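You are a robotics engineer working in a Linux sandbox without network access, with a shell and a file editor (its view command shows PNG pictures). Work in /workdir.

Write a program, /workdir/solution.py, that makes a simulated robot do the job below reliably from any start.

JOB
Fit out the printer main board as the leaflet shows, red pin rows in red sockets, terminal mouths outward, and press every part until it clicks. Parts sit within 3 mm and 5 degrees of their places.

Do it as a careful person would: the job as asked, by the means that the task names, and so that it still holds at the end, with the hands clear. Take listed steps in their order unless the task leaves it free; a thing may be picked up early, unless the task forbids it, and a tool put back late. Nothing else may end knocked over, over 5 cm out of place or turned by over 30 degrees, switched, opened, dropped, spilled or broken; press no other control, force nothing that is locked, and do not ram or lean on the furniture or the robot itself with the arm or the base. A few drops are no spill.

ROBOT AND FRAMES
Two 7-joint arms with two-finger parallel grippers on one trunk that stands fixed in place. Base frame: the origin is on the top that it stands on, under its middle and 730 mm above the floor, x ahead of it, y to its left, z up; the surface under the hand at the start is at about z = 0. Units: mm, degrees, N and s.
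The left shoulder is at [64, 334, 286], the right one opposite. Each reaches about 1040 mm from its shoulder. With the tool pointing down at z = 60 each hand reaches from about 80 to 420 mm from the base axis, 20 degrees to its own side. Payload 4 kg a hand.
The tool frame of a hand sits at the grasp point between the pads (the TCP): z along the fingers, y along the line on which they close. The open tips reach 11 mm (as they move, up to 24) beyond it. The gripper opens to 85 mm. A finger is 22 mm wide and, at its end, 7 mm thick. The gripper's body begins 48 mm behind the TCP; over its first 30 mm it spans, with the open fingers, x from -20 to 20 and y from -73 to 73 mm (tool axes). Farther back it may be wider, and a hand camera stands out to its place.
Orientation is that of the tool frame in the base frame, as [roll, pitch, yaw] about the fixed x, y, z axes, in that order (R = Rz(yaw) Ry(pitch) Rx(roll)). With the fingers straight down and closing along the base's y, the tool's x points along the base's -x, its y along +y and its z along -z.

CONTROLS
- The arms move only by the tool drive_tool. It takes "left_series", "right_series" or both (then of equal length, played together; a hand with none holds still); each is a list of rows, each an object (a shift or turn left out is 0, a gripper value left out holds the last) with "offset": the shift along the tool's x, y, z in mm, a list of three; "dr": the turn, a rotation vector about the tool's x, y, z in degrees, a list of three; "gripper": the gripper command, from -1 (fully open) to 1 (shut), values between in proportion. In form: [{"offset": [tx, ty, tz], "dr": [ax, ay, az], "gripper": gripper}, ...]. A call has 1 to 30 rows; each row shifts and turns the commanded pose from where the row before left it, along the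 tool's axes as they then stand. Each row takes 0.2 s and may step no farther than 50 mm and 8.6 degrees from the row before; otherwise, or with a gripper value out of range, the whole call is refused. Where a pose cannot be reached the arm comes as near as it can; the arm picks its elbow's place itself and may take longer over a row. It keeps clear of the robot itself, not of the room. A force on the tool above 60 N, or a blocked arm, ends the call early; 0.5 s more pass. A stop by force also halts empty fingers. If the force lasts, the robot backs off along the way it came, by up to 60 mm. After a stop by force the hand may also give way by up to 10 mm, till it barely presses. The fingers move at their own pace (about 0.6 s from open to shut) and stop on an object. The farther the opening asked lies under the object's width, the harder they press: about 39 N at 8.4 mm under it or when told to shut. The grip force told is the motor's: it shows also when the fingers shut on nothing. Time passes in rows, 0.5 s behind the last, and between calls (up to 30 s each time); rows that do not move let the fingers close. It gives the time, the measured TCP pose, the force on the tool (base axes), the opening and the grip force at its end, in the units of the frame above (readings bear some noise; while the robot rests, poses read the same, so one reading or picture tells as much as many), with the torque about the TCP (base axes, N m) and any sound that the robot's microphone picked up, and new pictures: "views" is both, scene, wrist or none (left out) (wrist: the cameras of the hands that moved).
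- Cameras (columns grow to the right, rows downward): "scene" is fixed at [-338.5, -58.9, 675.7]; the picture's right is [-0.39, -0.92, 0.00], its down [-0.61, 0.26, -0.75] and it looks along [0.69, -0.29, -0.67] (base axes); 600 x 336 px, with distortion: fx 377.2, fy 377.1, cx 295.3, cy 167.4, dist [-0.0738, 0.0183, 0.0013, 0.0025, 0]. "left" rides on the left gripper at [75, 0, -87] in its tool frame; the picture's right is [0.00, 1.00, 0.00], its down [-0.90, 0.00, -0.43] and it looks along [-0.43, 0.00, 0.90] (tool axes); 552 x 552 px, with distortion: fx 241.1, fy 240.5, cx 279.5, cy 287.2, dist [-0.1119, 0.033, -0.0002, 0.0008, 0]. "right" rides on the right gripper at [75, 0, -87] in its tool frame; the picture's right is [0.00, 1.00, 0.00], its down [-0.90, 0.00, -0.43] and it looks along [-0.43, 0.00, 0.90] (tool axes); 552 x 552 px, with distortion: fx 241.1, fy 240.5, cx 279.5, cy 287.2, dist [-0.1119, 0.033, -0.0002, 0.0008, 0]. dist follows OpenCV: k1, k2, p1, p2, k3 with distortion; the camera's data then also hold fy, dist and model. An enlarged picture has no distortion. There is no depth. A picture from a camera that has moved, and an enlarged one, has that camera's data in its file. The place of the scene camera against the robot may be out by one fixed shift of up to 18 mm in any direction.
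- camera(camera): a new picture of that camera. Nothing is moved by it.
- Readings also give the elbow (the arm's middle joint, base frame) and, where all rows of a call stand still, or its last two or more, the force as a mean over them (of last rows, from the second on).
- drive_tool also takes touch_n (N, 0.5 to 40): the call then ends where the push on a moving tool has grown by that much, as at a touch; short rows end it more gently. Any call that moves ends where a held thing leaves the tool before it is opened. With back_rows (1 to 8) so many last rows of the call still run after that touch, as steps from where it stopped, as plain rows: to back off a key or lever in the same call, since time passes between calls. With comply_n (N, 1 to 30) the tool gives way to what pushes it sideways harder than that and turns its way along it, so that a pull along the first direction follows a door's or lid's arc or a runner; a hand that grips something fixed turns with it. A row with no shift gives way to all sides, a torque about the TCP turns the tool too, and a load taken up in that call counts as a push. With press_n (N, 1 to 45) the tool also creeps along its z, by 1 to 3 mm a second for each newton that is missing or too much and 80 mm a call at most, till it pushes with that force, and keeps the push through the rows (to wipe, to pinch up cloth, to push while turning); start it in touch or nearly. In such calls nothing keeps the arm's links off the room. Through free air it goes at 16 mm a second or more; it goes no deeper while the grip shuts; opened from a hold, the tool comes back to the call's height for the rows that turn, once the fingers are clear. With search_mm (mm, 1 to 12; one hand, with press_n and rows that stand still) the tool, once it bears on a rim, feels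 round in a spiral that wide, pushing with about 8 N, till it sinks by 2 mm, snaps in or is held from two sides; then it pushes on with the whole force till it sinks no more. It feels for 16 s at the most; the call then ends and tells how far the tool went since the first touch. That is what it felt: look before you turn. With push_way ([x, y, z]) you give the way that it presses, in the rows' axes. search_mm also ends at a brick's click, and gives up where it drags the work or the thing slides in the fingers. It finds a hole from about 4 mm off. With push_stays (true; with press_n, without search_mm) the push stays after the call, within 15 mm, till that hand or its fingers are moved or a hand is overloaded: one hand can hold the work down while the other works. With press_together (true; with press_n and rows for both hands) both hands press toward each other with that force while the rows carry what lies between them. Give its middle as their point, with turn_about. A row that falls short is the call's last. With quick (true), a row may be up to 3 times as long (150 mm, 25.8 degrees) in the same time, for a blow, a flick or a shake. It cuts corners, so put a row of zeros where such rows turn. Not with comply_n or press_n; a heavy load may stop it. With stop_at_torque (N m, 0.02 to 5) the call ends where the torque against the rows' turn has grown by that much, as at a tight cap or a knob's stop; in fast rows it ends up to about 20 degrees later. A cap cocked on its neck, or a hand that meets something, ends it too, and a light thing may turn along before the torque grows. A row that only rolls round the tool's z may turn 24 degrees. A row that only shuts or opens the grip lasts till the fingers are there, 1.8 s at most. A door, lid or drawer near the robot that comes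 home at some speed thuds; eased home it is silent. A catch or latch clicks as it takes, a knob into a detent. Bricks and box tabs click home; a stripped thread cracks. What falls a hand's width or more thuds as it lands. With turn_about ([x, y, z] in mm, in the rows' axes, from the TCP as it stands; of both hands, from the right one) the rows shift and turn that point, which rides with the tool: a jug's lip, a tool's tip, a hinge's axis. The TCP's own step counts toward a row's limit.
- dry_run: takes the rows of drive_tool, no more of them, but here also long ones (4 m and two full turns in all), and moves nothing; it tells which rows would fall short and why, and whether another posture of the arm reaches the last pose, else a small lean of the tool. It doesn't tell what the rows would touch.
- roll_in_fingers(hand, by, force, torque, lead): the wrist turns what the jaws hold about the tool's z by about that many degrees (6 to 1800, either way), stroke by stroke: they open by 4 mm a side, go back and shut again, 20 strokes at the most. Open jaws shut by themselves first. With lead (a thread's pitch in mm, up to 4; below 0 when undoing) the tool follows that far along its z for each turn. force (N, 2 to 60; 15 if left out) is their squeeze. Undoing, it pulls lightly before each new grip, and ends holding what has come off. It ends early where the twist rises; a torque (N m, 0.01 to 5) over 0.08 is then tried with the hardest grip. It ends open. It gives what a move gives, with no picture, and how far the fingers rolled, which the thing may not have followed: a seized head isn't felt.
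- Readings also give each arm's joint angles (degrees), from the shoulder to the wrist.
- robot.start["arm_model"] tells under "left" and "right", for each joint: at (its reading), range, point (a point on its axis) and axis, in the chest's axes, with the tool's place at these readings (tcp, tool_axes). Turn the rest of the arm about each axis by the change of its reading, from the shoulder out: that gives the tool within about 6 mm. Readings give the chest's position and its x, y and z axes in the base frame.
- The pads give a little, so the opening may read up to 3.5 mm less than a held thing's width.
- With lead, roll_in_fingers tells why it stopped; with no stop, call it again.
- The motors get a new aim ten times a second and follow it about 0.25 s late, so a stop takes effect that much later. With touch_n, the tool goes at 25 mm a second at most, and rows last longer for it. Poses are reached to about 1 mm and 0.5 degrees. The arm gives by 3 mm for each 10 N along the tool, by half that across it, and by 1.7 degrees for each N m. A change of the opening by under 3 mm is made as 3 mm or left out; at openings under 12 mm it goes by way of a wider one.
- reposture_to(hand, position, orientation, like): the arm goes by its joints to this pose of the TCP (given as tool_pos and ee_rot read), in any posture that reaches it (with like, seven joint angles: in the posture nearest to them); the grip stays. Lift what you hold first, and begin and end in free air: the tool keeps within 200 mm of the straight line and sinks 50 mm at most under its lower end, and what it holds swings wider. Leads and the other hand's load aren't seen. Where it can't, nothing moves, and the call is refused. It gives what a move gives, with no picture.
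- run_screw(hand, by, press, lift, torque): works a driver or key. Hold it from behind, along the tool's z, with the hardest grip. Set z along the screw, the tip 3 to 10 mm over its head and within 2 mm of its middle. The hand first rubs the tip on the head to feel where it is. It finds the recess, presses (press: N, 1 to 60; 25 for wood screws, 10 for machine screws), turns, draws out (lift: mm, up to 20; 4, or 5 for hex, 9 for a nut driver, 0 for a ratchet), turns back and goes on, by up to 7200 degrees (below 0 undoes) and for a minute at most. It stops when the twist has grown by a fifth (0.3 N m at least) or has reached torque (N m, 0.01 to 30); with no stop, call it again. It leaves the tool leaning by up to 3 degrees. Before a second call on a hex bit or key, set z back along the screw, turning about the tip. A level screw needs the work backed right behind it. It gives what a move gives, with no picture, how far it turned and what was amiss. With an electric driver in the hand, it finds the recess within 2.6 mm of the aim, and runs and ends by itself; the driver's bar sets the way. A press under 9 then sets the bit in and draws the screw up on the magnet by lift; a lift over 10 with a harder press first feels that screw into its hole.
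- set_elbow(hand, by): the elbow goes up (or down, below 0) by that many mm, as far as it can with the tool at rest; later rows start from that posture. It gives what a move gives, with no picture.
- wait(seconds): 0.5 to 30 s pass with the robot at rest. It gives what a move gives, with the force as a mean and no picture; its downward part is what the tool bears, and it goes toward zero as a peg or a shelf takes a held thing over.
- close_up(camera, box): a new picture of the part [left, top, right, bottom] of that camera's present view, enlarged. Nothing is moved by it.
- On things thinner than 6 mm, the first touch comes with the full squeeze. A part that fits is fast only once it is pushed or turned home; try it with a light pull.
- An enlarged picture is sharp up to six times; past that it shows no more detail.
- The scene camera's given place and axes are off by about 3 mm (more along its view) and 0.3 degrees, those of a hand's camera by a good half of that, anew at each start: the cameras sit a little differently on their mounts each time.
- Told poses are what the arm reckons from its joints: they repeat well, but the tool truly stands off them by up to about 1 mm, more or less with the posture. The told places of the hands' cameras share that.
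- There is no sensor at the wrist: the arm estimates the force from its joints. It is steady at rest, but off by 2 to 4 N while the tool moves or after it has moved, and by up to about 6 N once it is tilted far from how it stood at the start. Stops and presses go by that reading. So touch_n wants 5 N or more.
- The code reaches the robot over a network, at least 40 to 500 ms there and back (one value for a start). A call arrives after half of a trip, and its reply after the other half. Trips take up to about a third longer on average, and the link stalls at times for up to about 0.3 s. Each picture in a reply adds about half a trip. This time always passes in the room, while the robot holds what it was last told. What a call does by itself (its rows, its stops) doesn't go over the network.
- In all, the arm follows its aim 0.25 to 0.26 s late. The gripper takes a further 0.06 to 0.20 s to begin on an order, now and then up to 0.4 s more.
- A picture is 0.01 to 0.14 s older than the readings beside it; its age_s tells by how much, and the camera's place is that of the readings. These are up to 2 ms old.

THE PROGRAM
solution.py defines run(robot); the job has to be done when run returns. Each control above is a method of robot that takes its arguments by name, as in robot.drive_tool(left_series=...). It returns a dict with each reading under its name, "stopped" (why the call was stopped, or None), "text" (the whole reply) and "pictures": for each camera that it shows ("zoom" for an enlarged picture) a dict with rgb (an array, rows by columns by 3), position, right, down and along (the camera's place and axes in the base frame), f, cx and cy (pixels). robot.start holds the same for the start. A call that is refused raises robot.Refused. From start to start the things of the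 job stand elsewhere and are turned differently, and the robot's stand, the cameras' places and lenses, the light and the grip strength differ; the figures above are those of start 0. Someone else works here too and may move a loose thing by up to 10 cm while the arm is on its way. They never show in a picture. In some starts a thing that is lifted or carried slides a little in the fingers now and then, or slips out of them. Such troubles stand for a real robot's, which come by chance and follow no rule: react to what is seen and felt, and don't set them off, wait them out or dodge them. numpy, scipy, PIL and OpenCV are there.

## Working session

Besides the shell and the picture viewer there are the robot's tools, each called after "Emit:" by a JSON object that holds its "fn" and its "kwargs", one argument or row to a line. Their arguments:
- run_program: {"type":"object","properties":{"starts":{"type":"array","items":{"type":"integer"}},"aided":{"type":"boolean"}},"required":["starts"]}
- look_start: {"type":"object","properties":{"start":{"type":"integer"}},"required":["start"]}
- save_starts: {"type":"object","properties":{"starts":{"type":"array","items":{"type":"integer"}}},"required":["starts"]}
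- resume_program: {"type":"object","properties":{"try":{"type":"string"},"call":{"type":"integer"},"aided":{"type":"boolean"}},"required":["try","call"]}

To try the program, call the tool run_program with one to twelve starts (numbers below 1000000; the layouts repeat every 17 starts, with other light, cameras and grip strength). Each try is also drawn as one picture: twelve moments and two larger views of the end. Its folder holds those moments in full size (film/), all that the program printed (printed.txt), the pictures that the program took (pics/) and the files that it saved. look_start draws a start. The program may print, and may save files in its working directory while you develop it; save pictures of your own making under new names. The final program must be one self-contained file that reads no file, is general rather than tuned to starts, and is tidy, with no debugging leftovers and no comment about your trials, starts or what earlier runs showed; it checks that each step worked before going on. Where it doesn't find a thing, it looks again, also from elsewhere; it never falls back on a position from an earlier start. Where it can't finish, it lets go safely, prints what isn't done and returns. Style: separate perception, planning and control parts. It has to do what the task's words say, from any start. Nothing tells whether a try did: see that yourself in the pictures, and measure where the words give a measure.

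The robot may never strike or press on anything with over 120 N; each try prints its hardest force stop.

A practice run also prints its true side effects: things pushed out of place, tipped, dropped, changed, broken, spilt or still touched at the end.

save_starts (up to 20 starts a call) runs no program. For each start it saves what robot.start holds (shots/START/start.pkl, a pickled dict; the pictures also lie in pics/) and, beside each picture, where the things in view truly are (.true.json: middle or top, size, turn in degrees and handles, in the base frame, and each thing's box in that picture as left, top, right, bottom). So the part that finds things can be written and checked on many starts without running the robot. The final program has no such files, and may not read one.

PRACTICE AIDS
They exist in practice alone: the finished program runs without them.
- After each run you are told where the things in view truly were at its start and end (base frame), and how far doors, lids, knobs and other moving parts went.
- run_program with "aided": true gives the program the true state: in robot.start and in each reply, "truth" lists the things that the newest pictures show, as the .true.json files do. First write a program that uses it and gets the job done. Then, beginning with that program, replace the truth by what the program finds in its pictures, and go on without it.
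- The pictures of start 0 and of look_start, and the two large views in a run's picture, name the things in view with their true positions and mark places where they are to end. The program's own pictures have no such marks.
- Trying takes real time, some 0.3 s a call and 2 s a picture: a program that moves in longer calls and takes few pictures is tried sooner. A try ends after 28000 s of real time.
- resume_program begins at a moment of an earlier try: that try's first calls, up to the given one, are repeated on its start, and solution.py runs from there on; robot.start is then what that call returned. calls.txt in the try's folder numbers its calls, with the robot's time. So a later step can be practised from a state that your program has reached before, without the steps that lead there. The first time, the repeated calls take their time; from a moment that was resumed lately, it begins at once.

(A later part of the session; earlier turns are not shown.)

```bash
cd /workdir && cat src/07_shape.py src/20_view.py src/25_fit.py
```

```text
OPEN = -1
RED, ORANGE, YELLOW, GOLD, LIME, GREEN, BLUE, NAVY, BLACK, GREY, WHITE = range(11)


def spread_directions(count):
    """Directions spread evenly over the sphere."""
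    z = 1 - (2 * np.arange(count) + 1) / count
    around = np.arange(count) * np.pi * (3 - np.sqrt(5))
    return np.stack([np.sqrt(1 - z ** 2) * np.cos(around), np.sqrt(1 - z ** 2) * np.sin(around), z], axis=1)


DIRECTIONS = spread_directions(150)


class Shape:
    """A rigid thing made of coloured boxes, with sample points on its edges and faces.

    A piece is (colour, x0, x1, y0, y1, z0, z1); the edges of vague pieces are not looked for.
    """

    def __init__(self, sharp, vague=(), spacing=1.0, skin_points=560):
        pieces, self.skin_points = list(sharp) + list(vague), skin_points
        self.colours = np.array([piece[0] for piece in pieces])
        self.boxes = Boxes.spanning([piece[1:] for piece in pieces])
        corners = self.boxes.corners()
        self.low, self.high = corners.min(axis=0), corners.max(axis=0)
        self.middle = (self.low + self.high) / 2
        self.radius = float(np.linalg.norm(corners - self.middle, axis=1).max())
        self.sample_edges(len(sharp), spacing)

    def colour_at(self, points):
        """The colour of the piece that holds each point, or OPEN."""
        inside = self.boxes.distances(points) == 0
        return np.where(inside.any(axis=1), self.colours[inside.argmax(axis=1)], OPEN)

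    def first_hits(self, eye, directions):
        """Range and colour of what rays from the eye meet, all in the shape's frame."""
        entries = self.boxes.entries(eye, directions)
        ranges = entries.min(axis=1)
        return ranges, np.where(np.isfinite(ranges), self.colours[entries.argmin(axis=1)], OPEN)

    def sample_edges(self, count, spacing):
        rows = []
        for box, axis, b, c in itertools.product(range(count), range(3), (-1, 1), (-1, 1)):
            n = int(round(2 * self.boxes.half[box, axis] / spacing))
            rows += [(box, axis, *np.roll([(2 * i + 1) / n - 1, b, c], axis)) for i in range(n)]
        rows = np.array(rows)
        box, axis = rows[:, 0].astype(int), rows[:, 1].astype(int)
        points = self.boxes.middle[box] + rows[:, 2:] * self.boxes.half[box]
        around = np.stack([b * np.eye(3)[(axis + 1) % 3] + c * np.eye(3)[(axis + 2) % 3]
                           for b, c in ((1, 1), (1, -1), (-1, -1), (-1, 1))], axis=1)
        seen = self.colour_at(points[:, None] + 0.004 * around).reshape(-1, 4)
        free = seen == OPEN
        one_colour = np.where(free, 99, seen).min(axis=1) == seen.max(axis=1)
        real = free.any(axis=1) & ~((free.sum(axis=1) == 2) & one_colour)
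        self.edge_points, self.edge_ways = points[real], np.eye(3)[axis[real]]
        self.edge_probes = (points + 0.03 * unit((around * free[..., None]).sum(axis=1)))[real]
        self.edge_source = rows[real]

    def skin(self):
        """Points spread over the surface: places, area vectors, colours, and from where each shows."""
        count, half = self.skin_points, self.boxes.half
        areas = np.repeat(4 * half.prod(axis=1, keepdims=True) / half, 2, axis=1).ravel()
        shares = areas ** 0.8 / np.sum(areas ** 0.8)
        face = np.searchsorted(np.cumsum(shares), (np.arange(count) + 0.5) / count)
        box, normals = face // 6, np.eye(3)[face % 6 // 2] * (face % 2 * 2 - 1)[:, None]
        steps = (np.arange(count)[:, None] * [0.8191725, 0.6710436, 0.5497005] + 0.4) % 1 * 2 - 1
        points = self.boxes.middle[box] + np.where(normals != 0, normals, steps) * half[box]
        bare = self.colour_at(points + 0.01 * normals) == OPEN
        points, normals, colours = points[bare], normals[bare], self.colours[box[bare]]
        shows = []
        for eye in self.middle + DIRECTIONS * 12 * self.radius:
            sight = points + 0.02 * normals - eye
            hidden = self.first_hits(eye, unit(sight))[0] < np.linalg.norm(sight, axis=1)
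            shows.append(~hidden | (np.sum(sight * normals, axis=1) > 0))
        return points, normals * (areas / shares / count)[face[bare], None], colours, np.array(shows)


# ======================================================================
# Perception: pictures and colours
# ======================================================================

# colour: hue, its spread, least saturation, least brightness
HUES = {RED: (0, 11, 0.32, 0.07), ORANGE: (23.5, 11.5, 0.28, 0.08), YELLOW: (50, 11, 0.36, 0.20),
        GOLD: (42, 14, 0.33, 0.08), LIME: (129, 12, 0.28, 0.07), GREEN: (140, 22, 0.17, 0.04),
        BLUE: (217, 14, 0.50, 0.08), NAVY: (225, 16, 0.34, 0.08)}


def ramp(value, middle, width):
    return np.clip((value - middle) / width + 0.5, 0, 1)


class View:
    """A picture without distortion, with the pose of the camera that took it."""

    def __init__(self, rgb, f, cx, cy, told, mount_error, opening):
        self.rgb, self.f, self.centre = rgb, float(f), np.array([cx, cy], float)
        self.told, self.opening = told, opening
        self.tool = told @ inverse(CAMERA_MOUNT)
        self.fingers = finger_boxes(opening).grown(0.4).at(self.tool)
        self.arms = self.fingers    # all of the robot that may show
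        self.correct(mount_error)

    def correct(self, mount_error):
        self.pose = self.told @ mount_error
        self.eye = self.pose[:3, 3]

    def local(self, points):
        return (np.asarray(points, float) - self.eye) @ self.pose[:3, :3]

    def project(self, points):
        p = self.local(points)
        return self.centre + self.f * p[..., :2] / np.maximum(p[..., 2:], 1e-3)

    def rays(self, pixels):
        xy = (np.asarray(pixels, float) - self.centre) / self.f
        return unit(np.concatenate([xy, np.ones(xy.shape[:-1] + (1,))], axis=-1) @ self.pose[:3, :3].T)

    def on_level(self, pixels, z):
        """Where the pixels' rays meet the level z."""
        rays = self.rays(pixels)
        return self.eye + rays * ((z - self.eye[2]) / np.minimum(rays[..., 2:], -1e-3))

    def inside(self, pixels, border=0):
        rows, columns = self.rgb.shape[:2]
        u, v = pixels[..., 0], pixels[..., 1]
        return (u >= border) & (v >= border) & (u <= columns - 1 - border) & (v <= rows - 1 - border)

    def scale(self, point):
        """Pixels to the millimetre at a point."""
        return self.f / self.local(point)[..., 2]

    def covered(self, boxes):
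        """Mask of the pixels that boxes in front of the camera cover."""
        rows, columns = self.rgb.shape[:2]
        pixels = np.stack(np.meshgrid(np.arange(1, columns, 3), np.arange(1, rows, 3)), axis=-1)
        rays = self.rays(pixels.reshape(-1, 2))
        mask = np.zeros(len(rays), bool)
        for i, (middle, half) in enumerate(zip(boxes.middle - self.eye, boxes.half)):
            toward = np.nonzero((rays @ middle) ** 2 >= middle @ middle - half @ half)[0]
            mask[toward] |= np.isfinite(boxes[[i]].entries(self.eye, rays[toward])[:, 0])
        return cv2.resize(mask.reshape(pixels.shape[:2]).astype(np.uint8), (columns, rows), interpolation=cv2.INTER_NEAREST) > 0

    def smooth(self):
        """The picture with less grain, and with its light parts at a standard brightness."""
        picture = cv2.GaussianBlur(self.rgb.astype(np.float32) / 255, (0, 0), 0.7)
        return picture * np.float32(np.clip(0.75 / np.percentile(picture[::4, ::4].max(axis=2), 80), 0.85, 1.5))

    def sample(self, picture, points):
        """A picture's values where points in space show, and whether they show in it at all."""
        pixels = self.project(points)
        shown = self.inside(pixels) & (self.local(points)[..., 2] > 10)
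        u, v = np.moveaxis(np.where(shown[..., None], pixels + 0.5, 0).astype(int), -1, 0)
        return picture[v, u], shown


def likeness(rgb, colour):
    """From 0 to 1, how much each pixel looks like a colour."""
    hsv = cv2.cvtColor(np.ascontiguousarray(rgb, np.float32).reshape(-1, 1, 3), cv2.COLOR_RGB2HSV)
    hue, saturation, value = np.moveaxis(hsv.reshape(np.shape(rgb)), -1, 0)
    if colour in HUES:
        middle, spread, pale, dark = HUES[colour]
        if colour in (ORANGE, YELLOW):
            hue = hue - 20 * (value - 0.65)     # these turn yellower in bright light
        off = np.abs((hue - middle + 180) % 360 - 180)
        return ramp(-off, -spread, 6) * ramp(saturation, pale, 0.16) * ramp(value, dark, dark)
    if colour == BLACK:
        return ramp(-value, -0.40, 0.16) * ramp(-saturation * value, -0.09, 0.06)
    return ramp(-saturation, -0.24, 0.12) * ramp(value, 0.3 if colour == GREY else 0.42, 0.2)


def camera_pose(picture):
    axes = np.stack([picture["right"], picture["down"], picture["along"]], axis=1)
    return frame(Rotation.from_matrix(axes).as_matrix(), picture["position"])


# ======================================================================
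# Perception: the pose of a known shape
# ======================================================================

WORTH = {BLACK: (1, 1.2), GREY: (0.1, 0.6), WHITE: (0.2, 1)}     # of a pixel that has, or lacks, such a common colour


def nudged(T, step, about):
    """The pose T, shifted by step[:3] and turned by the rotation vector step[3:] about a point."""
    R = Rotation.from_rotvec(step[3:]).as_matrix()
    return frame(R, step[:3] + about - R @ about) @ T


class Evidence:
    """For each pixel of a view near a place, how much it speaks for each colour of a shape."""

    def __init__(self, view, shape, place, others=Boxes()):
        self.view, self.shape = view, shape
        self.scale = float(view.scale(place))
        self.grain = max(1.0, self.scale * shape.radius / 50)
        self.corner = view.project(place) - 100 * self.grain
        grid = (self.corner + np.stack(np.meshgrid(np.arange(201), np.arange(201)), -1) * self.grain).astype(np.float32)
        rgb = cv2.remap(cv2.GaussianBlur(view.smooth, (0, 0), self.grain / 3), grid, None, cv2.INTER_LINEAR)
        hidden = view.covered(view.fingers + others)
        known = cv2.remap((~hidden).astype(np.uint8), grid, None, cv2.INTER_NEAREST) > 0
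        known[[0, -1]] = known[:, [0, -1]] = False
        self.weights = np.zeros((WHITE + 1, 201, 201), np.float32)
        self.likeness = np.zeros((WHITE + 1, 201, 201), np.float32)
        for colour in set(shape.colours):
            like = likeness(rgb, colour)
            for_it, against = WORTH.get(colour, (2, 2))
            self.likeness[colour] = np.where(known, like, np.nan)
            self.weights[colour] = known * (like * for_it - (1 - like) * against)

    def blurred(self, millimetres):
        sigma = millimetres * self.scale / self.grain
        return np.array([cv2.GaussianBlur(w, (0, 0), sigma) if w.any() else w for w in self.weights])

    def patch(self, colour, place, radius):
        """The pixel in the middle of a colour's patch of about a radius near a place, and the patch's area."""
        like, cells = np.nan_to_num(self.likeness[colour]), np.stack(np.meshgrid(np.arange(201), np.arange(201)), -1)
        middle, cell = (self.view.project(place) - self.corner) / self.grain, self.grain / self.scale
        for _ in range(8):
            mass = like * (np.linalg.norm(cells - middle, axis=2) * cell < radius) + 1e-9
            middle = np.tensordot(mass, cells, 2) / mass.sum()
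        return self.corner + middle * self.grain, mass.sum() * cell ** 2

    def showing(self, rotations, places):
        """How large each point of the shape's skin shows, for many rotations and places."""
        _, areas, _, shows = self.shape.skin
        toward = (unit(self.view.eye - places)[..., None, :] @ rotations)[:, 0].astype(np.float32)
        return np.maximum(toward @ areas.T.astype(np.float32), 0) * shows[np.argmax(toward @ DIRECTIONS.T, axis=1)]

    def scores(self, weights, rotations, places):
        """How well the shape explains the view, for many rotations and places of its middle."""
        points, _, colours, _ = self.shape.skin
        view, seen = self.view, self.showing(rotations, places)
        R = (view.pose[:3, :3].T @ rotations).astype(np.float32)
        middle = view.local(places).astype(np.float32)
        p = R @ (points - self.shape.middle).T.astype(np.float32) + middle[..., None]
        scale = np.float32(view.f) / np.maximum(p[:, 2], 10)
        u, v = (np.clip((p[:, i] * scale + np.float32(view.centre[i] - self.corner[i])) / np.float32(self.grain) + 0.5,
                        0, 200).astype(np.int32) for i in (0, 1))
        return np.sum(weights.ravel()[(colours * 201 + v) * 201 + u] * seen * scale ** 2, axis=1) / self.scale ** 2

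    def verdict(self, T, blockers):
        """The exact score of one pose, and the share of its visible surface that has the right colour."""
        cells = np.stack(np.meshgrid(np.arange(201), np.arange(201)), -1).reshape(-1, 2)
        pixels = self.corner + cells * self.grain
        near = np.linalg.norm(pixels - self.view.project(apply(T, self.shape.middle)), axis=1)
        some = near < self.shape.radius * self.scale * 1.1
        cells, rays = cells[some], self.view.rays(pixels[some])
        ranges, colours = self.shape.first_hits(apply(inverse(T), self.view.eye), rays @ T[:3, :3])
        hit = colours != OPEN
        if len(blockers):
            hit[hit] = blockers.entries(self.view.eye, rays[hit]).min(axis=1) > ranges[hit] - 0.8
        index = colours[hit], cells[hit, 1], cells[hit, 0]
        like = self.likeness[index]
        like = like[np.isfinite(like)]
        return self.weights[index].sum() * (self.grain / self.scale) ** 2, like.mean() if len(like) > 30 else np.nan


def centred_on(colour, shape, evidence, rotations, place):
    """For each rotation, where the shape's middle is if its colour makes the patch that is seen near a place."""
    points, _, colours, _ = shape.skin
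    own = points[colours == colour] - shape.middle
    radius = 1.1 * np.linalg.norm(own - own.mean(axis=0), axis=1).max()
    A, b = np.eye(3) * 0.01, np.tile(place * 0.01, (len(rotations), 1))
    for e in evidence:
        pixel, area = e.patch(colour, place, radius)
        if area > 6:
            seen = e.showing(rotations, place)[:, colours == colour] + 1e-6
            offsets = (rotations @ (seen @ own / seen.sum(axis=1, keepdims=True))[..., None])[..., 0]
            across = np.eye(3) - np.outer(*[e.view.rays(pixel)] * 2)
            A, b = A + across, b + (e.view.eye - offsets) @ across
    return b @ np.linalg.inv(A)


def scored(evidence, weights, R, p):
    """How well a shape explains all views, for many rotations and places of its middle."""
    return np.concatenate([sum(e.scores(w, R[i:i + 600], p[i:i + 600]) for e, w in zip(evidence, weights))
                           for i in range(0, len(R), 600)])


def distinct(kind, R, p, score, count, degrees):
    """The best of some rotations and places that differ from each other."""
    kept, left = [], np.argsort(-score)
    while len(kept) < count and len(left):
        kept.append(left[0])
        nearness = np.einsum("nij,kij->nk", R[left], R[left[0]] @ np.array(kind.alike)).max(axis=1)
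        apart = np.linalg.norm(p[left] - p[left[0]], axis=1) > kind.shape.radius / 3
        left = left[(nearness < 1 + 2 * np.cos(np.radians(degrees))) | apart]
    return R[kept], p[kept], score[kept]


def placed(kind, evidence, rotations, place):
    """Some rotations, each with the places of the middle that the kind's colours suggest, and their scores."""
    R = np.tile(rotations, (len(kind.marks), 1, 1))
    p = np.concatenate([centred_on(colour, kind.shape, evidence, rotations, place) for colour in kind.marks])
    return R, p, scored(evidence, [e.blurred(kind.shape.radius / 10) for e in evidence], R, p)


def resting_poses(kind, evidence, place):
    """The few poses of a thing that lies on one of its sides which explain the views' colours best."""
    rotations = np.concatenate([UPRIGHT @ aligning(rest, Z) for rest in kind.rests])
    R, p, _ = distinct(kind, *placed(kind, evidence, rotations, place), 10, 25)
    return [frame(r, middle - r @ kind.shape.middle) for r, middle in zip(R, p)]


def rough_poses(kind, evidence, place):
    """The few poses of a thing that lies in any way which explain the views' colours best."""
    random, shape = np.random.default_rng(2), kind.shape
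    size, slack = shape.radius, 0.9 + shape.radius / 22
    R, p, score = placed(kind, evidence, kind.ways, place)
    for count, apart, blur, rounds in ((48, 17, size / 14, ((slack, 7), (slack / 2, 7), (slack / 3, 5))),
                                       (14, 20, size / 30, ((0.8, 5), (0.5, 4), (0.4, 3), (0.3, 2), (0.2, 1.5)))):
        R, p, score = distinct(kind, R, p, score, count, apart)
        weights, tries, rows = [e.blurred(blur) for e in evidence], 40, np.arange(len(R))
        for step, degrees in rounds:
            shifts = random.normal(0, step, (len(R), tries, 3))
            spins = random.normal(0, np.radians(degrees), (len(R), tries, 3))
            shifts[:, 0] = spins[:, 0] = 0

            def varied(shifts, spins):
                turned = Rotation.from_rotvec(spins.reshape(-1, 3)).as_matrix().reshape(len(R), -1, 3, 3) @ R[:, None]
                places = p[:, None] + shifts
                scores = scored(evidence, weights, turned.reshape(-1, 3, 3), places.reshape(-1, 3))
                return turned, places, scores.reshape(len(R), -1)

            order = np.argsort(-varied(shifts, spins)[2], axis=1)
            picks = [[a[rows[:, None], order[:, :n]].mean(axis=1) for n in (1, 3, 8)] for a in (shifts, spins)]
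            turned, places, scores = varied(*(np.stack(pick, axis=1) for pick in picks))
            best = scores.argmax(axis=1)
            R, p, score = turned[rows, best], places[rows, best], scores[rows, best]
    R, p, score = distinct(kind, R, p, score, 5, 15)
    return [frame(r, middle - r @ shape.middle) for r, middle in zip(R, p)]


class Outline:
    """The edges of a shape that should show in a view, and where they are found."""

    def __init__(self, shape, T, view, reach, blockers):
        eye = apply(inverse(T), view.eye)
        points = apply(T, shape.edge_points)
        pixels = view.project(points)
        along = (view.project(points + 0.1 * shape.edge_ways @ T[:3, :3].T) - pixels) * 10
        sight = shape.edge_probes - eye
        distance = np.linalg.norm(sight, axis=1)
        i = np.nonzero(view.inside(pixels, 6) & (np.linalg.norm(along, axis=1) > 0.25 * view.scale(points)))[0]
        i = i[shape.first_hits(eye, unit(sight[i]))[0] > distance[i]]
        if len(blockers):
            i = i[blockers.entries(view.eye, unit(points[i] - view.eye)).min(axis=1) > distance[i] - 0.8]
        self.expected, self.view = len(i), view
        self.points, self.weights = np.zeros((0, 3)), np.zeros(0)
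        if not len(i):
            return
        pixels, along = pixels[i], unit(along[i])
        across = along[:, ::-1] * (1, -1)
        sides = [shape.first_hits(eye, view.rays(pixels + way * across) @ T[:3, :3])[1] for way in (-1.5, 1.5)]
        weights = np.where(sides[0] == sides[1], 0.3, 1.0)
        weights *= np.where((sides[0] == GOLD) | (sides[1] == GOLD), 0.2 if reach < 1 else 0.01, 1)
        offsets, quality = self.search(view.smooth, pixels, along, across, sides, weights,
                                       max(reach * float(np.median(view.scale(points[i]))), 1.5))
        self.expected = weights.sum()
        found = quality > 0
        self.points, self.across = shape.edge_points[i[found]], across[found]
        self.pixels, self.weights = (pixels + offsets[:, None] * across)[found], (weights * quality)[found]

    @staticmethod
    def search(picture, pixels, along, across, sides, weights, reach):
        """For each edge point, the offset of the step in colour that fits it best, and how well."""
        steps = np.arange(-np.ceil(reach) - 2.5, np.ceil(reach) + 2.6, 0.5)
        line = pixels[:, None] + steps[:, None] * across[:, None]
        profile = sum(cv2.remap(picture, (line + k * along[:, None]).astype(np.float32), None, cv2.INTER_LINEAR,
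                                borderMode=cv2.BORDER_REPLICATE) for k in (-1.5, 0, 1.5)) / 3
        root = np.sqrt(profile + 0.05)
        slope = np.linalg.norm(root[:, 4:] - root[:, :-4], axis=2)[:, 1:-1]
        middle = slope[:, 1:-1]
        quality = (middle >= slope[:, 2:]) * (middle > slope[:, :-2]) * ramp(middle, 0.055, 0.07)
        ends = profile[:, :-8], profile[:, 8:]
        for own, other, here, there in ((*sides, *ends), (*sides[::-1], *ends[::-1])):
            for colour in set(own) - {OPEN}:
                rows = own == colour
                doubt = 0.1 if colour in HUES and colour != GREEN else 0.4
                quality[rows] *= doubt + (1 - doubt) * likeness(here[rows], colour)
                rows &= (other != colour) & (colour in HUES)
                if rows.any():
                    quality[rows] *= 1 - 0.7 * likeness(there[rows], colour)
        worth, steps = quality * np.sqrt(middle), steps[4:-4]
        shifts = np.array(list(itertools.product(np.linspace(-reach, reach, 13), repeat=2)))
        near = np.max(worth[:, None] * np.exp(-((steps - steps[:, None]) / max(reach / 4, 0.7)) ** 2), axis=2)
        columns = np.clip(np.round((across @ shifts.T - steps[0]) * 2), 0, len(steps) - 1).astype(int)
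        votes = weights @ np.take_along_axis(near, columns, axis=1)
        common = across @ shifts[np.argmax(votes * np.exp(-np.sum(shifts ** 2, axis=1) / (3 * reach) ** 2))]
        best = np.argmax(worth * np.exp(-((steps - common[:, None]) / max(reach * 0.7, 1.5)) ** 2), axis=1)
        rows = np.arange(len(best))
        a, b, c = (slope[rows, best + k] for k in range(3))
        return steps[best] + np.clip(0.25 * (a - c) / np.minimum(a - 2 * b + c, -1e-9), -0.3, 0.3), quality[rows, best]

    def misfit(self, T):
        """The points at a pose, their misses in mm, and the ways in which these grow."""
        view, points = self.view, apply(T, self.points)
        local = view.local(points)
        misses = np.sum((view.project(points) - self.pixels) * self.across, axis=1) * local[:, 2] / view.f
        depthwise = -np.sum(self.across * local[:, :2], axis=1) / local[:, 2]
        return points, misses, np.column_stack([self.across, depthwise]) @ view.pose[:3, :3].T

    def equations(self, T, about, tolerance):
        """Normal equations for a small step of the pose about a point."""
        if len(self.points) < 4:
            return np.zeros((6, 6)), np.zeros(6)
        points, misses, ways = self.misfit(T)
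        blur = np.hypot(0.05, 0.4 / np.median(self.view.scale(points)))
        weights = self.weights / (1 + (misses / max(tolerance, blur)) ** 2) ** 2
        weights *= min(1.0, 20 / weights.sum()) / blur ** 2
        J = np.hstack([ways, np.cross(points - about, ways)])
        return J.T @ (J * weights[:, None]), -J.T @ (misses * weights)

    def support(self, T):
        """The share of the expected edges that is found in place."""
        if len(self.points) < 4:
            return 0.0
        points, misses, _ = self.misfit(T)
        limit = np.hypot(0.2, 1.2 / self.view.scale(points))
        return float(np.sum(self.weights / (1 + (misses / limit) ** 4)) / self.expected)


def weight_of(millimetres, degrees):
    """The 6 x 6 weight of a step of a pose that is known to so much along and about each axis."""
    return np.diag(np.concatenate([np.broadcast_to(millimetres, 3), np.radians(np.broadcast_to(degrees, 3))]) ** -2.0)


def step_between(Ta, Tb, point):
    """The step from one pose to another about a point that rides with them."""
    return np.concatenate([apply(Tb, point) - apply(Ta, point),
                           Rotation.from_matrix(Tb[:3, :3] @ Ta[:3, :3].T).as_rotvec()])


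def view_weight(view, place, radius, astray):
    """How far one view can be trusted at best: its place may be astray, and a thing's size tells little of its range."""
    spread = np.linalg.inv(weight_of(astray, np.hypot(0.12, 6 / radius)))
    spread[:3, :3] += np.outer(*[(place - view.eye) * 0.2 / radius] * 2)
    return np.linalg.inv(spread)


class Fit:
    """A pose fitted to the edges in some views, with its weight and the share of the edges that agree.

    Each view may see the thing a small step off the common pose. A prior is a pose with the weight of a step
    away from it.
    """

    def __init__(self, shape, T, views, reaches=(1.2, 0.7, 0.4), blockers=Boxes(), prior=None):
        about = apply(T, shape.middle)
        trusts = [view_weight(view, about, shape.radius, 0.2 if len(views) == 1 else 0.5) for view in views]
        asides, seeming = np.zeros((len(views), 6)), [T] * len(views)
        for reach in reaches:
            outlines = [Outline(shape, own, view, reach, view.fingers + blockers) for view, own in zip(views, seeming)]
            for tolerance in (reach, reach / 2, reach / 3):
                H, g = map(np.array, zip(*(outline.equations(own, about, tolerance) for outline, own in zip(outlines, seeming))))
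                g = g[..., None] + H @ asides[..., None]
                loose = np.linalg.inv(H + trusts)
                self.weight = A = np.sum(H - H @ loose @ H, axis=0)
                b = np.sum(g - H @ loose @ g, axis=0)[:, 0]
                if prior is not None:
                    A, b = A + prior[1], b + prior[1] @ step_between(T, prior[0], shape.middle)
                step = np.linalg.solve(A + weight_of(4 * reach, np.degrees(4 * reach / shape.radius)), b)
                T, asides = nudged(T, step, about), (loose @ (g - H @ step[:, None]))[..., 0]
                about = apply(T, shape.middle)
                seeming = [nudged(T, aside, about) for aside in asides]
        expected = [outline.expected for outline in outlines]
        found = [outline.support(own) for outline, own in zip(outlines, seeming)]
        self.pose, self.support = T, float(np.dot(found, expected) / max(sum(expected), 8))


def mount_error(shape, views, fits):
    """How a hand's camera sits off its told place, from the poses that one thing seems to have in its views."""
    seeming = [view.told @ inverse(view.pose) @ fit.pose for view, fit in zip(views, fits)]
    middle = apply(seeming[0], shape.middle)
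    A, b = np.zeros((12, 12)), np.zeros(12)
    A[:6, :6], A[6:, 6:] = weight_of(50, 20), weight_of(1.7, 0.2)
    for view, fit, T in zip(views, fits, seeming):
        R, weight = view.pose[:3, :3], fit.weight * ramp(fit.support, 0.25, 0.15)
        J = np.hstack([np.eye(6), -np.block([[R, np.cross(R.T, middle - view.eye).T], [np.zeros((3, 3)), R]])])
        A, b = A + J.T @ weight @ J, b + J.T @ weight @ step_between(seeming[0], T, shape.middle)
    return nudged(np.eye(4), np.linalg.solve(A, b)[6:], np.zeros(3))
```

```bash
cd /workdir && cat src/27_find.py dev/log.py dev/t_plan.py dev/ed.py dev/build.py; ls dev dev/worlds runs
```

```text
class Sighting:
    """A thing of a kind at a fitted pose, judged by its colours and its edges."""

    def __init__(self, kind, fit, evidence, blockers=Boxes()):
        self.kind, self.pose, self.support = kind, fit.pose, fit.support
        scores, shares = np.array([e.verdict(fit.pose, blockers) for e in evidence]).T
        self.score = scores.sum()
        self.match = float(np.mean(shares[np.isfinite(shares)])) if np.isfinite(shares).any() else 0.0
        self.merit = max(self.score, 1) * fit.support ** 1.5
        self.clear = True           # whether it stands out from its twins

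    @property
    def credible(self):
        return self.match > 0.6 and self.support > 0.38

    @property
    def sure(self):
        return self.match > 0.65 and self.support > 0.56

    @property
    def as_expected(self):
        """Less proof is needed for a thing that is where it should be."""
        return self.support > 0.25 and self.match > 0.35 and self.match + self.support > 0.85


def recognise(kind, views, place, others=Boxes()):
    """The best sighting of a kind of thing near a place; other things are neither it nor see-through."""
    shape = kind.shape
    evidence = [Evidence(view, shape, place, others.grown(0.5)) for view in views]
    reaches = (min(shape.radius / 5, 5), min(shape.radius / 7, 3), 1.5, 1, 0.6, 0.4)

    def sighted(T):
        return Sighting(kind, Fit(shape, T, views, reaches, others), evidence)

    def best_of(poses, *earlier):
        return max([*map(sighted, poses), *earlier], key=lambda sighting: sighting.merit)

    best = best_of(rough_poses(kind, evidence, place))
    if best.match > 0.55 and not best.sure:
        best = best_of(resting_poses(kind, evidence, place), best)
    for degrees in (25, 15):
        if best.match > 0.55 and best.support > 0.25 and not best.sure:
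            middle = apply(best.pose, shape.middle)
            best = best_of([nudged(best.pose, np.append(np.zeros(3), np.radians(degrees) * axis), middle)
                            for axis in spread_directions(10)], best)
    for twin in kind.twins:
        pair = sorted([best, sighted(best.pose @ twin)], key=lambda sighting: -sighting.merit)
        if np.allclose(twin[:3, 2], Z):
            pair.sort(key=lambda sighting: -sighting.score)
            pair[0].clear = pair[0].score - pair[1].score > 20
        best = pair[0]
    return best


def lined_up(shape, T, view, reach, others=Boxes()):
    """The pose T, shifted across a view to where the shape's colours fit best."""
    middle = apply(T, shape.middle)
    evidence = Evidence(view, shape, middle, others)
    steps = np.linspace(-reach, reach, 21)
    shifts = np.array(list(itertools.product(steps, steps))) @ aligning(Z, middle - view.eye)[:, :2].T
    scores = evidence.scores(evidence.blurred(reach / 8), np.tile(T[:3, :3], (len(shifts), 1, 1)), middle + shifts)
    return moved(T, shifts[np.argmax(scores)])


def calibrate(views, T):
    """From views of the main board by one hand, that camera's mount error and the board's pose."""
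    shape, error = BOARD.shape, np.eye(4)
    for reach in (8, 3):
        fits = [Fit(shape, lined_up(shape, T, view, reach), [view], (3, 2, 1, 0.6, 0.4),
                    prior=(T, weight_of(5, (1, 1, 2)))) for view in views]
        error = mount_error(shape, views, fits)
        for view in views:
            view.correct(error)
        joint = Fit(shape, T, views, (3, 1.5, 0.8, 0.4))
        T = joint.pose
    return error, joint


# ======================================================================
# Perception: the bench as a whole
# ======================================================================

def find_work_board(views):
    """The pose whose outline follows the work board's wooden rim best, and the share of it that does."""
    length, width, height = WORK_BOARD_SIZE
    u, v = np.meshgrid(np.arange(-80, 800.0), np.arange(-300, 330.0))
    total, count = np.zeros(u.shape, np.float32), np.zeros(u.shape, np.float32)
    for view in views:
        red, green, blue = np.moveaxis(view.smooth, -1, 0)
        warmth = (red - blue) / (red + green + blue + 0.1)
        warmth = np.maximum(warmth, np.median(warmth[green > 0.5]) - 0.01)
        rim = np.minimum(cv2.morphologyEx(warmth, cv2.MORPH_TOPHAT, np.ones((11, 11))) / 0.04, 1)
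        values, shown = view.sample(rim, on_bench(u, v, height - 1))
        shown &= ~view.sample(view.covered(view.arms), on_bench(u, v, height))[0]
        total, count = total + values * shown, count + shown
    rim = total / np.maximum(count, 1)
    along, across = np.linspace(-0.5, 0.5, 60) * length, np.linspace(-0.5, 0.5, 40) * width
    outline = np.array([(x, side * width / 2) for x in along for side in (-1, 1)]
                       + [(side * length / 2, y) for y in across for side in (-1, 1)])
    best = np.array([350, 10, 0.0])
    for blur, reach, degrees in ((2.5, np.arange(-120, 121, 4), np.arange(-20, 20.1, 1)),
                                 (1.2, np.arange(-5, 5.1, 0.5), np.arange(-1, 1.01, 0.1))):
        picture, found = cv2.GaussianBlur(rim, (0, 0), blur), []
        middles = best[:2] + np.array(list(itertools.product(reach, reach)))
        for yaw in best[2] + degrees:
            cells = middles[:, None] + outline @ turn(Z, yaw)[:2, :2].T - (u[0, 0], v[0, 0])
            votes = cv2.remap(picture, cells.astype(np.float32), None, cv2.INTER_LINEAR).mean(axis=1)
            found.append((votes.max(), *middles[votes.argmax()], yaw))
        share, *best = max(found)
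        best = np.array(best)
    return BENCH @ frame(turn(Z, best[2]), (*best[:2], 0)), share


def find_leaflet(views):
    """The middle of the leaflet's foot as a pose, and how well two views agree on it.

    They agree on the sheet's sloping plane, and its two lowest drawings lie evenly about its middle.
    """
    width, height = LEAFLET_SIZE
    slope = turn(X, -LEAFLET_LEAN) @ Z

    def details(blur):
        found = []
        for view in views:
            grey, known = view.smooth.mean(axis=2), ~view.covered(view.arms.grown(3))
            detail = cv2.GaussianBlur(grey, (0, 0), blur) - cv2.GaussianBlur(grey, (0, 0), 3 * blur)
            found.append(np.tanh(detail / 0.03) * known)
        return found

    def agreement(pictures, T, xs, step):
        points = apply(T, xs[:, None, None] * X + np.arange(15, height, step)[:, None] * slope)
        return np.prod([np.multiply(*view.sample(picture, points)) for view, picture in zip(views, pictures)], axis=0)

    best = (150.0, 0.0)
    for blur, step, shifts, degrees in ((4, 12, np.arange(-130, 151, 6), np.arange(-36, 37, 2)),
                                        (1.5, 6, np.arange(-8, 8.1, 1), np.arange(-2, 2.1, 0.25))):
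        pictures, xs = details(blur), np.arange(-260, 261, step)
        best = max(itertools.product(best[0] + shifts, best[1] + degrees),
                   key=lambda at: agreement(pictures, BENCH @ frame(turn(Z, at[1]), (380, at[0], 0)), xs, step).sum())
    T, xs = BENCH @ frame(turn(Z, best[1]), (380, best[0], 0)), np.arange(-450, 451, 2)
    foot_row = agreement(pictures, T, xs, 2)[:, :36].mean(axis=1)
    drawings = np.exp(-((np.abs(xs) - width / 4) / 50) ** 4)
    fits = np.convolve(foot_row, drawings / drawings.sum(), "same")
    return T @ shift(xs[fits.argmax()]), fits.max()


def leaflet_boxes(T):
    width, height = LEAFLET_SIZE
    sheet = Boxes.spanning([(-width / 2 - 12, width / 2 + 12, -3, 40, -10, height + 5)])
    return (sheet.at(frame(turn(X, -LEAFLET_LEAN))) + Boxes.spanning([(-width / 2 - 12, width / 2 + 12, 130, 200, 0, 220)])).at(T)


class Lead:
    """A patch of colour that no known thing accounts for."""

    def __init__(self, colour, place, area, purity):
        self.colour, self.place, self.area = colour, place, area
        self.strength = area * purity


LEAST_AREA = {NAVY: 25, RED: 14, YELLOW: 40, LIME: 50, ORANGE: 50, BLACK: 450}


def find_leads(view, known):
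    """The patches of the kit's colours in a view that lie on the bench and outside the known boxes."""
    unknown, leads = ~view.covered(view.arms + known), []
    chroma = np.ptp(view.smooth, axis=2)
    for colour, least in LEAST_AREA.items():
        like = likeness(view.smooth, colour)
        if colour == NAVY:
            like = np.maximum(like, likeness(view.smooth, BLUE))
        mask = ((like > 0.6) & unknown).astype(np.uint8)
        if colour in (BLACK, LIME):
            mask = cv2.morphologyEx(mask, cv2.MORPH_OPEN, np.ones((5, 5)))
        count, labels, sizes, centres = cv2.connectedComponentsWithStats(mask)
        purity = np.maximum(0.12 - chroma, 0) if colour == BLACK else chroma
        purities = np.bincount(labels.ravel(), purity.ravel() ** 2, count) / np.maximum(sizes[:, cv2.CC_STAT_AREA], 1)
        for pixels, centre, purity in zip(sizes[1:, cv2.CC_STAT_AREA], centres[1:], purities[1:]):
            place = view.on_level(centre, 16)
            area = pixels / view.scale(place) ** 2
            u, v, _ = apply(inverse(BENCH), place)
            if area > least and -150 < u < 780 and -330 < v < WALL_CLEAR_TO:
                leads.append(Lead(colour, place, area, purity))
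    return leads


def reddest_place(leads):
    """The middle of the densest group of red patches, which the main board's sockets make."""
    red = [lead for lead in leads if lead.colour == RED]
    if not red:
        return None
    places, areas = np.array([lead.place for lead in red]), np.array([lead.area for lead in red])
    near = np.linalg.norm(places[:, None] - places, axis=2) < 65
    group = near[np.argmax(near @ areas)]
    return np.average(places[group], axis=0, weights=areas[group])




"""dev logging helpers"""
import sys; sys.path.insert(0,'/workdir/dev')
import lib
from lib import *
import pickle,time
np.set_printoptions(precision=1,suppress=True,linewidth=170)
NAMES={'stepper driver':'stepper driver','radio module':'radio module','red fuse':'board fuse','yellow fuse':'board fuse','green terminal':'terminal block','orange terminal':'terminal block','fan bridge':'fan bridge','fan':'driver fan','main board':'printer main board','work board':'small work board'}
class Tap:
    def __init__(s,link):
        s.link=link; s.truth=link.robot.start.get('truth') or []; s.n=0; call=link.call
        def call2(c,**k):
            r=call(c,**k); s.n+=1
            if r.get('truth'): s.truth=r['truth']
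            return r
        link.call=call2
    def err(s,kind,T):
        m=apply(T,kind.shape.middle); c=[t for t in s.truth if t['name']==NAMES[kind.name]]
        if not c: return 'no truth'
        t=min(c,key=lambda t:np.linalg.norm(m-t['centre']))
        return 'err %s tilt %.0f/%d'%(m-t['centre'],np.degrees(np.arccos(np.clip(T[2,2],-1,1))),t['tilt'])
def bench(p): return apply(inverse(BENCH),p).round()
class Trace:
    """writes every call to trace.txt"""
    def __init__(s,crew,name='trace.txt'):
        s.f=open(name,'w'); link=crew.link; call=link.call; s.n=0; s.crew=crew; s.t0=time.time(); s.texts=open('texts.txt','w')
        def call2(c,**k):
            r=call(c,**k); s.n+=1
            h=k.get('hand') or k.get('camera') or ('left' if 'left_series' in k else 'right')
            rows=k.get(h+'_series'); what=''
            if rows: what='%d rows %s g%s'%(len(rows),np.round(np.sum([x.get('offset',[0,0,0]) for x in rows],axis=0),2),[round(x['gripper'],2) for x in rows if 'gripper' in x])
            opts={a:b for a,b in k.items() if a not in('left_series','right_series','hand','position','orientation','like','camera')}
            R=link.readings
            s.f.write('%d t%.1f r%.0f %s %s %s %s -> p%s F%s gap %.1f %s\n'%(s.n,R['t'],time.time()-s.t0,c[:9],h[0],what,opts or '',np.array(R[h+'_tool_pos']),np.array(R[h+'_contact_force']),R[h+'_finger_gap'],'' if c=='close_up' else r.get('stopped') or ''))
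            extra={a:b for a,b in r.items() if not a.startswith(('left','right','chest')) and a not in('t','text','pictures','stopped','truth')}
            if extra: s.f.write('    %s\n'%extra)
            s.texts.write('--- %d\n%s\n'%(s.n,r['text'])); s.f.flush(); s.texts.flush()
            return r
        link.call=call2
    def say(s,*a): s.f.write('  # '+' '.join(str(x) for x in a)+'\n'); s.f.flush()
def pose6(T): return '%s %s'%(np.round(T[:3,3],2).tolist(),np.round(Rotation.from_matrix(T[:3,:3]).as_rotvec(degrees=True),1).tolist())
def restore(robot,s,run='013'):
    from st import state
    st,w=state(s,run); w.things+=[Thing(STAND,w.the(WORK_BOARD).pose@shift(*p)) for p in STAND_PLACES]
    c=Crew(robot,w)
    for h,a in c.arms.items(): a.mount_error,a.offsets=st['arms'][h]; a.aim=a.pose
    return w,c
from st import *
from fake import Fake
import time
def world(s):
    out,leaf=pickle.load(open(f'/workdir/dev/worlds/{s}.pkl','rb')); w=World(); w.leaflet=leaf; w.unexplored=Boxes.spanning([(-900,900,-900,900,0,36)])
    for n,T in out:
        t=Thing(KINDS[n],T)
        if all(np.linalg.norm(t.middle-x.middle)>5 for x in w.all(t.kind)): w.things.append(t)
    w.things+=[Thing(STAND,w.the(WORK_BOARD).pose@shift(*at)) for at in STAND_PLACES]
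    return w
def lean(T): return np.degrees(np.arccos(min(1,-T[2,2])))*(1 if T[2,0]>0 else -1)
def desc(t):
    g=t.grip.hold; return 't%.0f %s w%.0f s%.0f %.0f>%.0f %s c%.1f'%(np.degrees(np.arccos(np.clip(t.part.pose[2,2],-1,1))),t.arm.name[0]+("" if t.grip.square else " ROUGH tl%.0f"%np.degrees(np.arcsin(t.pick.tool[2,1]))),t.grip.width,np.degrees(np.arccos(min(1,-g[2,2]))),lean(t.pick.tool),lean(t.put.tool),t.seat.carrier.name[-5:] if t.seat else apply(inverse(BENCH),t.goal[:3,3])[:2].round().astype(int),t.cost)
def play(s,w,quiet=False):
    c=Crew(Fake(s),w); t00=time.time(); n=0; worst=0
    for seat in STEPS:
        out=[]; bad=False
        if not [x for x in w.loose() if x.kind is seat.kind]: continue
        for k in range(5):
            t0=time.time(); t=Planner(c,seat).next_transfer(); worst=max(worst,time.time()-t0)
            if not t:
                bad=True; out.append('NONE '+str([(apply(inverse(BENCH),x.middle).round(),round(np.degrees(np.arccos(np.clip(x.pose[2,2],-1,1))))) for x in w.all(seat.kind) if not x.seat])); break
            n+=1; bad|=bool(t.seat) and t.cost>(23 if seat.slant>45 else 10)
            with w.supposing(t.part,shift(z=-500)):
                way=t.arm.reach.path(t.pick.posture,t.put.posture,c.obstacles(t.arm)+w.unexplored,hand_boxes(t.grip.width)+t.part.kind.solid.at(t.grip.hold))
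            top=max(t.arm.reach.kin.forward(q)[2][0][2,3] for q in way) if way else -1; bad|=top<0 or top>220 or not t.grip.square
            out.append(('' if t.part.kind is seat.kind else t.part.kind.name+' ')+desc(t)+' p%d/%.0f %.0fs'%(len(way or []),top,time.time()-t0))
            if t.seat is seat: t.part.pose=t.goal; t.part.seat=seat; break
            t.part.pose=t.goal if t.seat else w.settled(t.part.kind,laid_flat(t.part.kind,t.goal))
        if not quiet or bad or len(out)>3: print(s,seat.kind.name[:6],' | '.join(out),flush=True)
    print(s,'transfers',n,'time %.0f worst %.0f'%(time.time()-t00,worst),flush=True)
if __name__=='__main__':
    for s in sys.argv[1:]:
        if s!='q': play(int(s),world(s),'q' in sys.argv)
def sub(f,a,b):
    f='/workdir/src/'+f; s=open(f).read(); assert s.count(a)==1,(f,a[:60],s.count(a)); open(f,'w').write(s.replace(a,b))
def cut(f,a,b,new):
    """replace from a (incl) up to b (excl; None = end)"""
    f='/workdir/src/'+f; s=open(f).read(); assert s.count(a)==1,(f,a[:60],s.count(a)); i=s.index(a); j=len(s) if b is None else s.index(b,i+1)
    open(f,'w').write(s[:i]+new+s[j:])
import glob,sys
src=''.join(open(f).read() for f in sorted(glob.glob('/workdir/src/*.py')))
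open('/workdir/dev/lib.py','w').write(src)
if len(sys.argv)>1: open('/workdir/solution.py','w').write(src)
dev:
__pycache__
a.txt
b.txt
b3_0.pkl
b3_7.pkl
board.pkl
board2.pkl
build.py
cal.pkl
cal_0.pkl
cal_8.pkl
cat0.py
collect.py
dbg.py
dim2.py
dim_bridge.pkl
dim_driver.pkl
dim_fan.pkl
dim_green.pkl
dim_orange.pkl
dim_radio.pkl
dim_red.pkl
dim_yellow.pkl
dims.py
ed.py
explore.py
fake.py
go0.sh
lib.py
loc_0.pkl
loc_8.pkl
log.py
m_board.py
m_board2.py
m_board3.py
m_parts.py
m_parts2.py
mkworld.py
o.png
poses.pkl
rep0.py
see0.py
sheet.py
src_bak1
st.py
t1.py
t10.py
t11.py
t12.py
t13.py
t2.py
t3.py
t4.py
t5.py
t6.py
t7.py
t8.py
t9.py
t_board.py
t_col.py
t_leads.py
t_leaf.py
t_park.py
t_plan.py
t_surv.py
util.py
vw.py
worlds

dev/worlds:
0.pkl
1.pkl
10.pkl
11.pkl
12.pkl
13.pkl
14.pkl
15.pkl
16.pkl
2.pkl
3.pkl
4.pkl
5.pkl
6.pkl
7.pkl
8.pkl
9.pkl

runs:
002_start1
003_start0
004_start0
005_start0
005_start11
005_start13
005_start16
005_start6
005_start7
006_start0
007_start0
008_start0
009_start0
010_start13
010_start6
011_start0
011_start1
011_start10
011_start11
011_start12
011_start2
011_start3
011_start4
011_start5
011_start7
011_start8
011_start9
012_start14
012_start15
012_start16
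013_start0
013_start13
013_start6
013_start9
014_start13
015_start0
016_start0
017_start0
```

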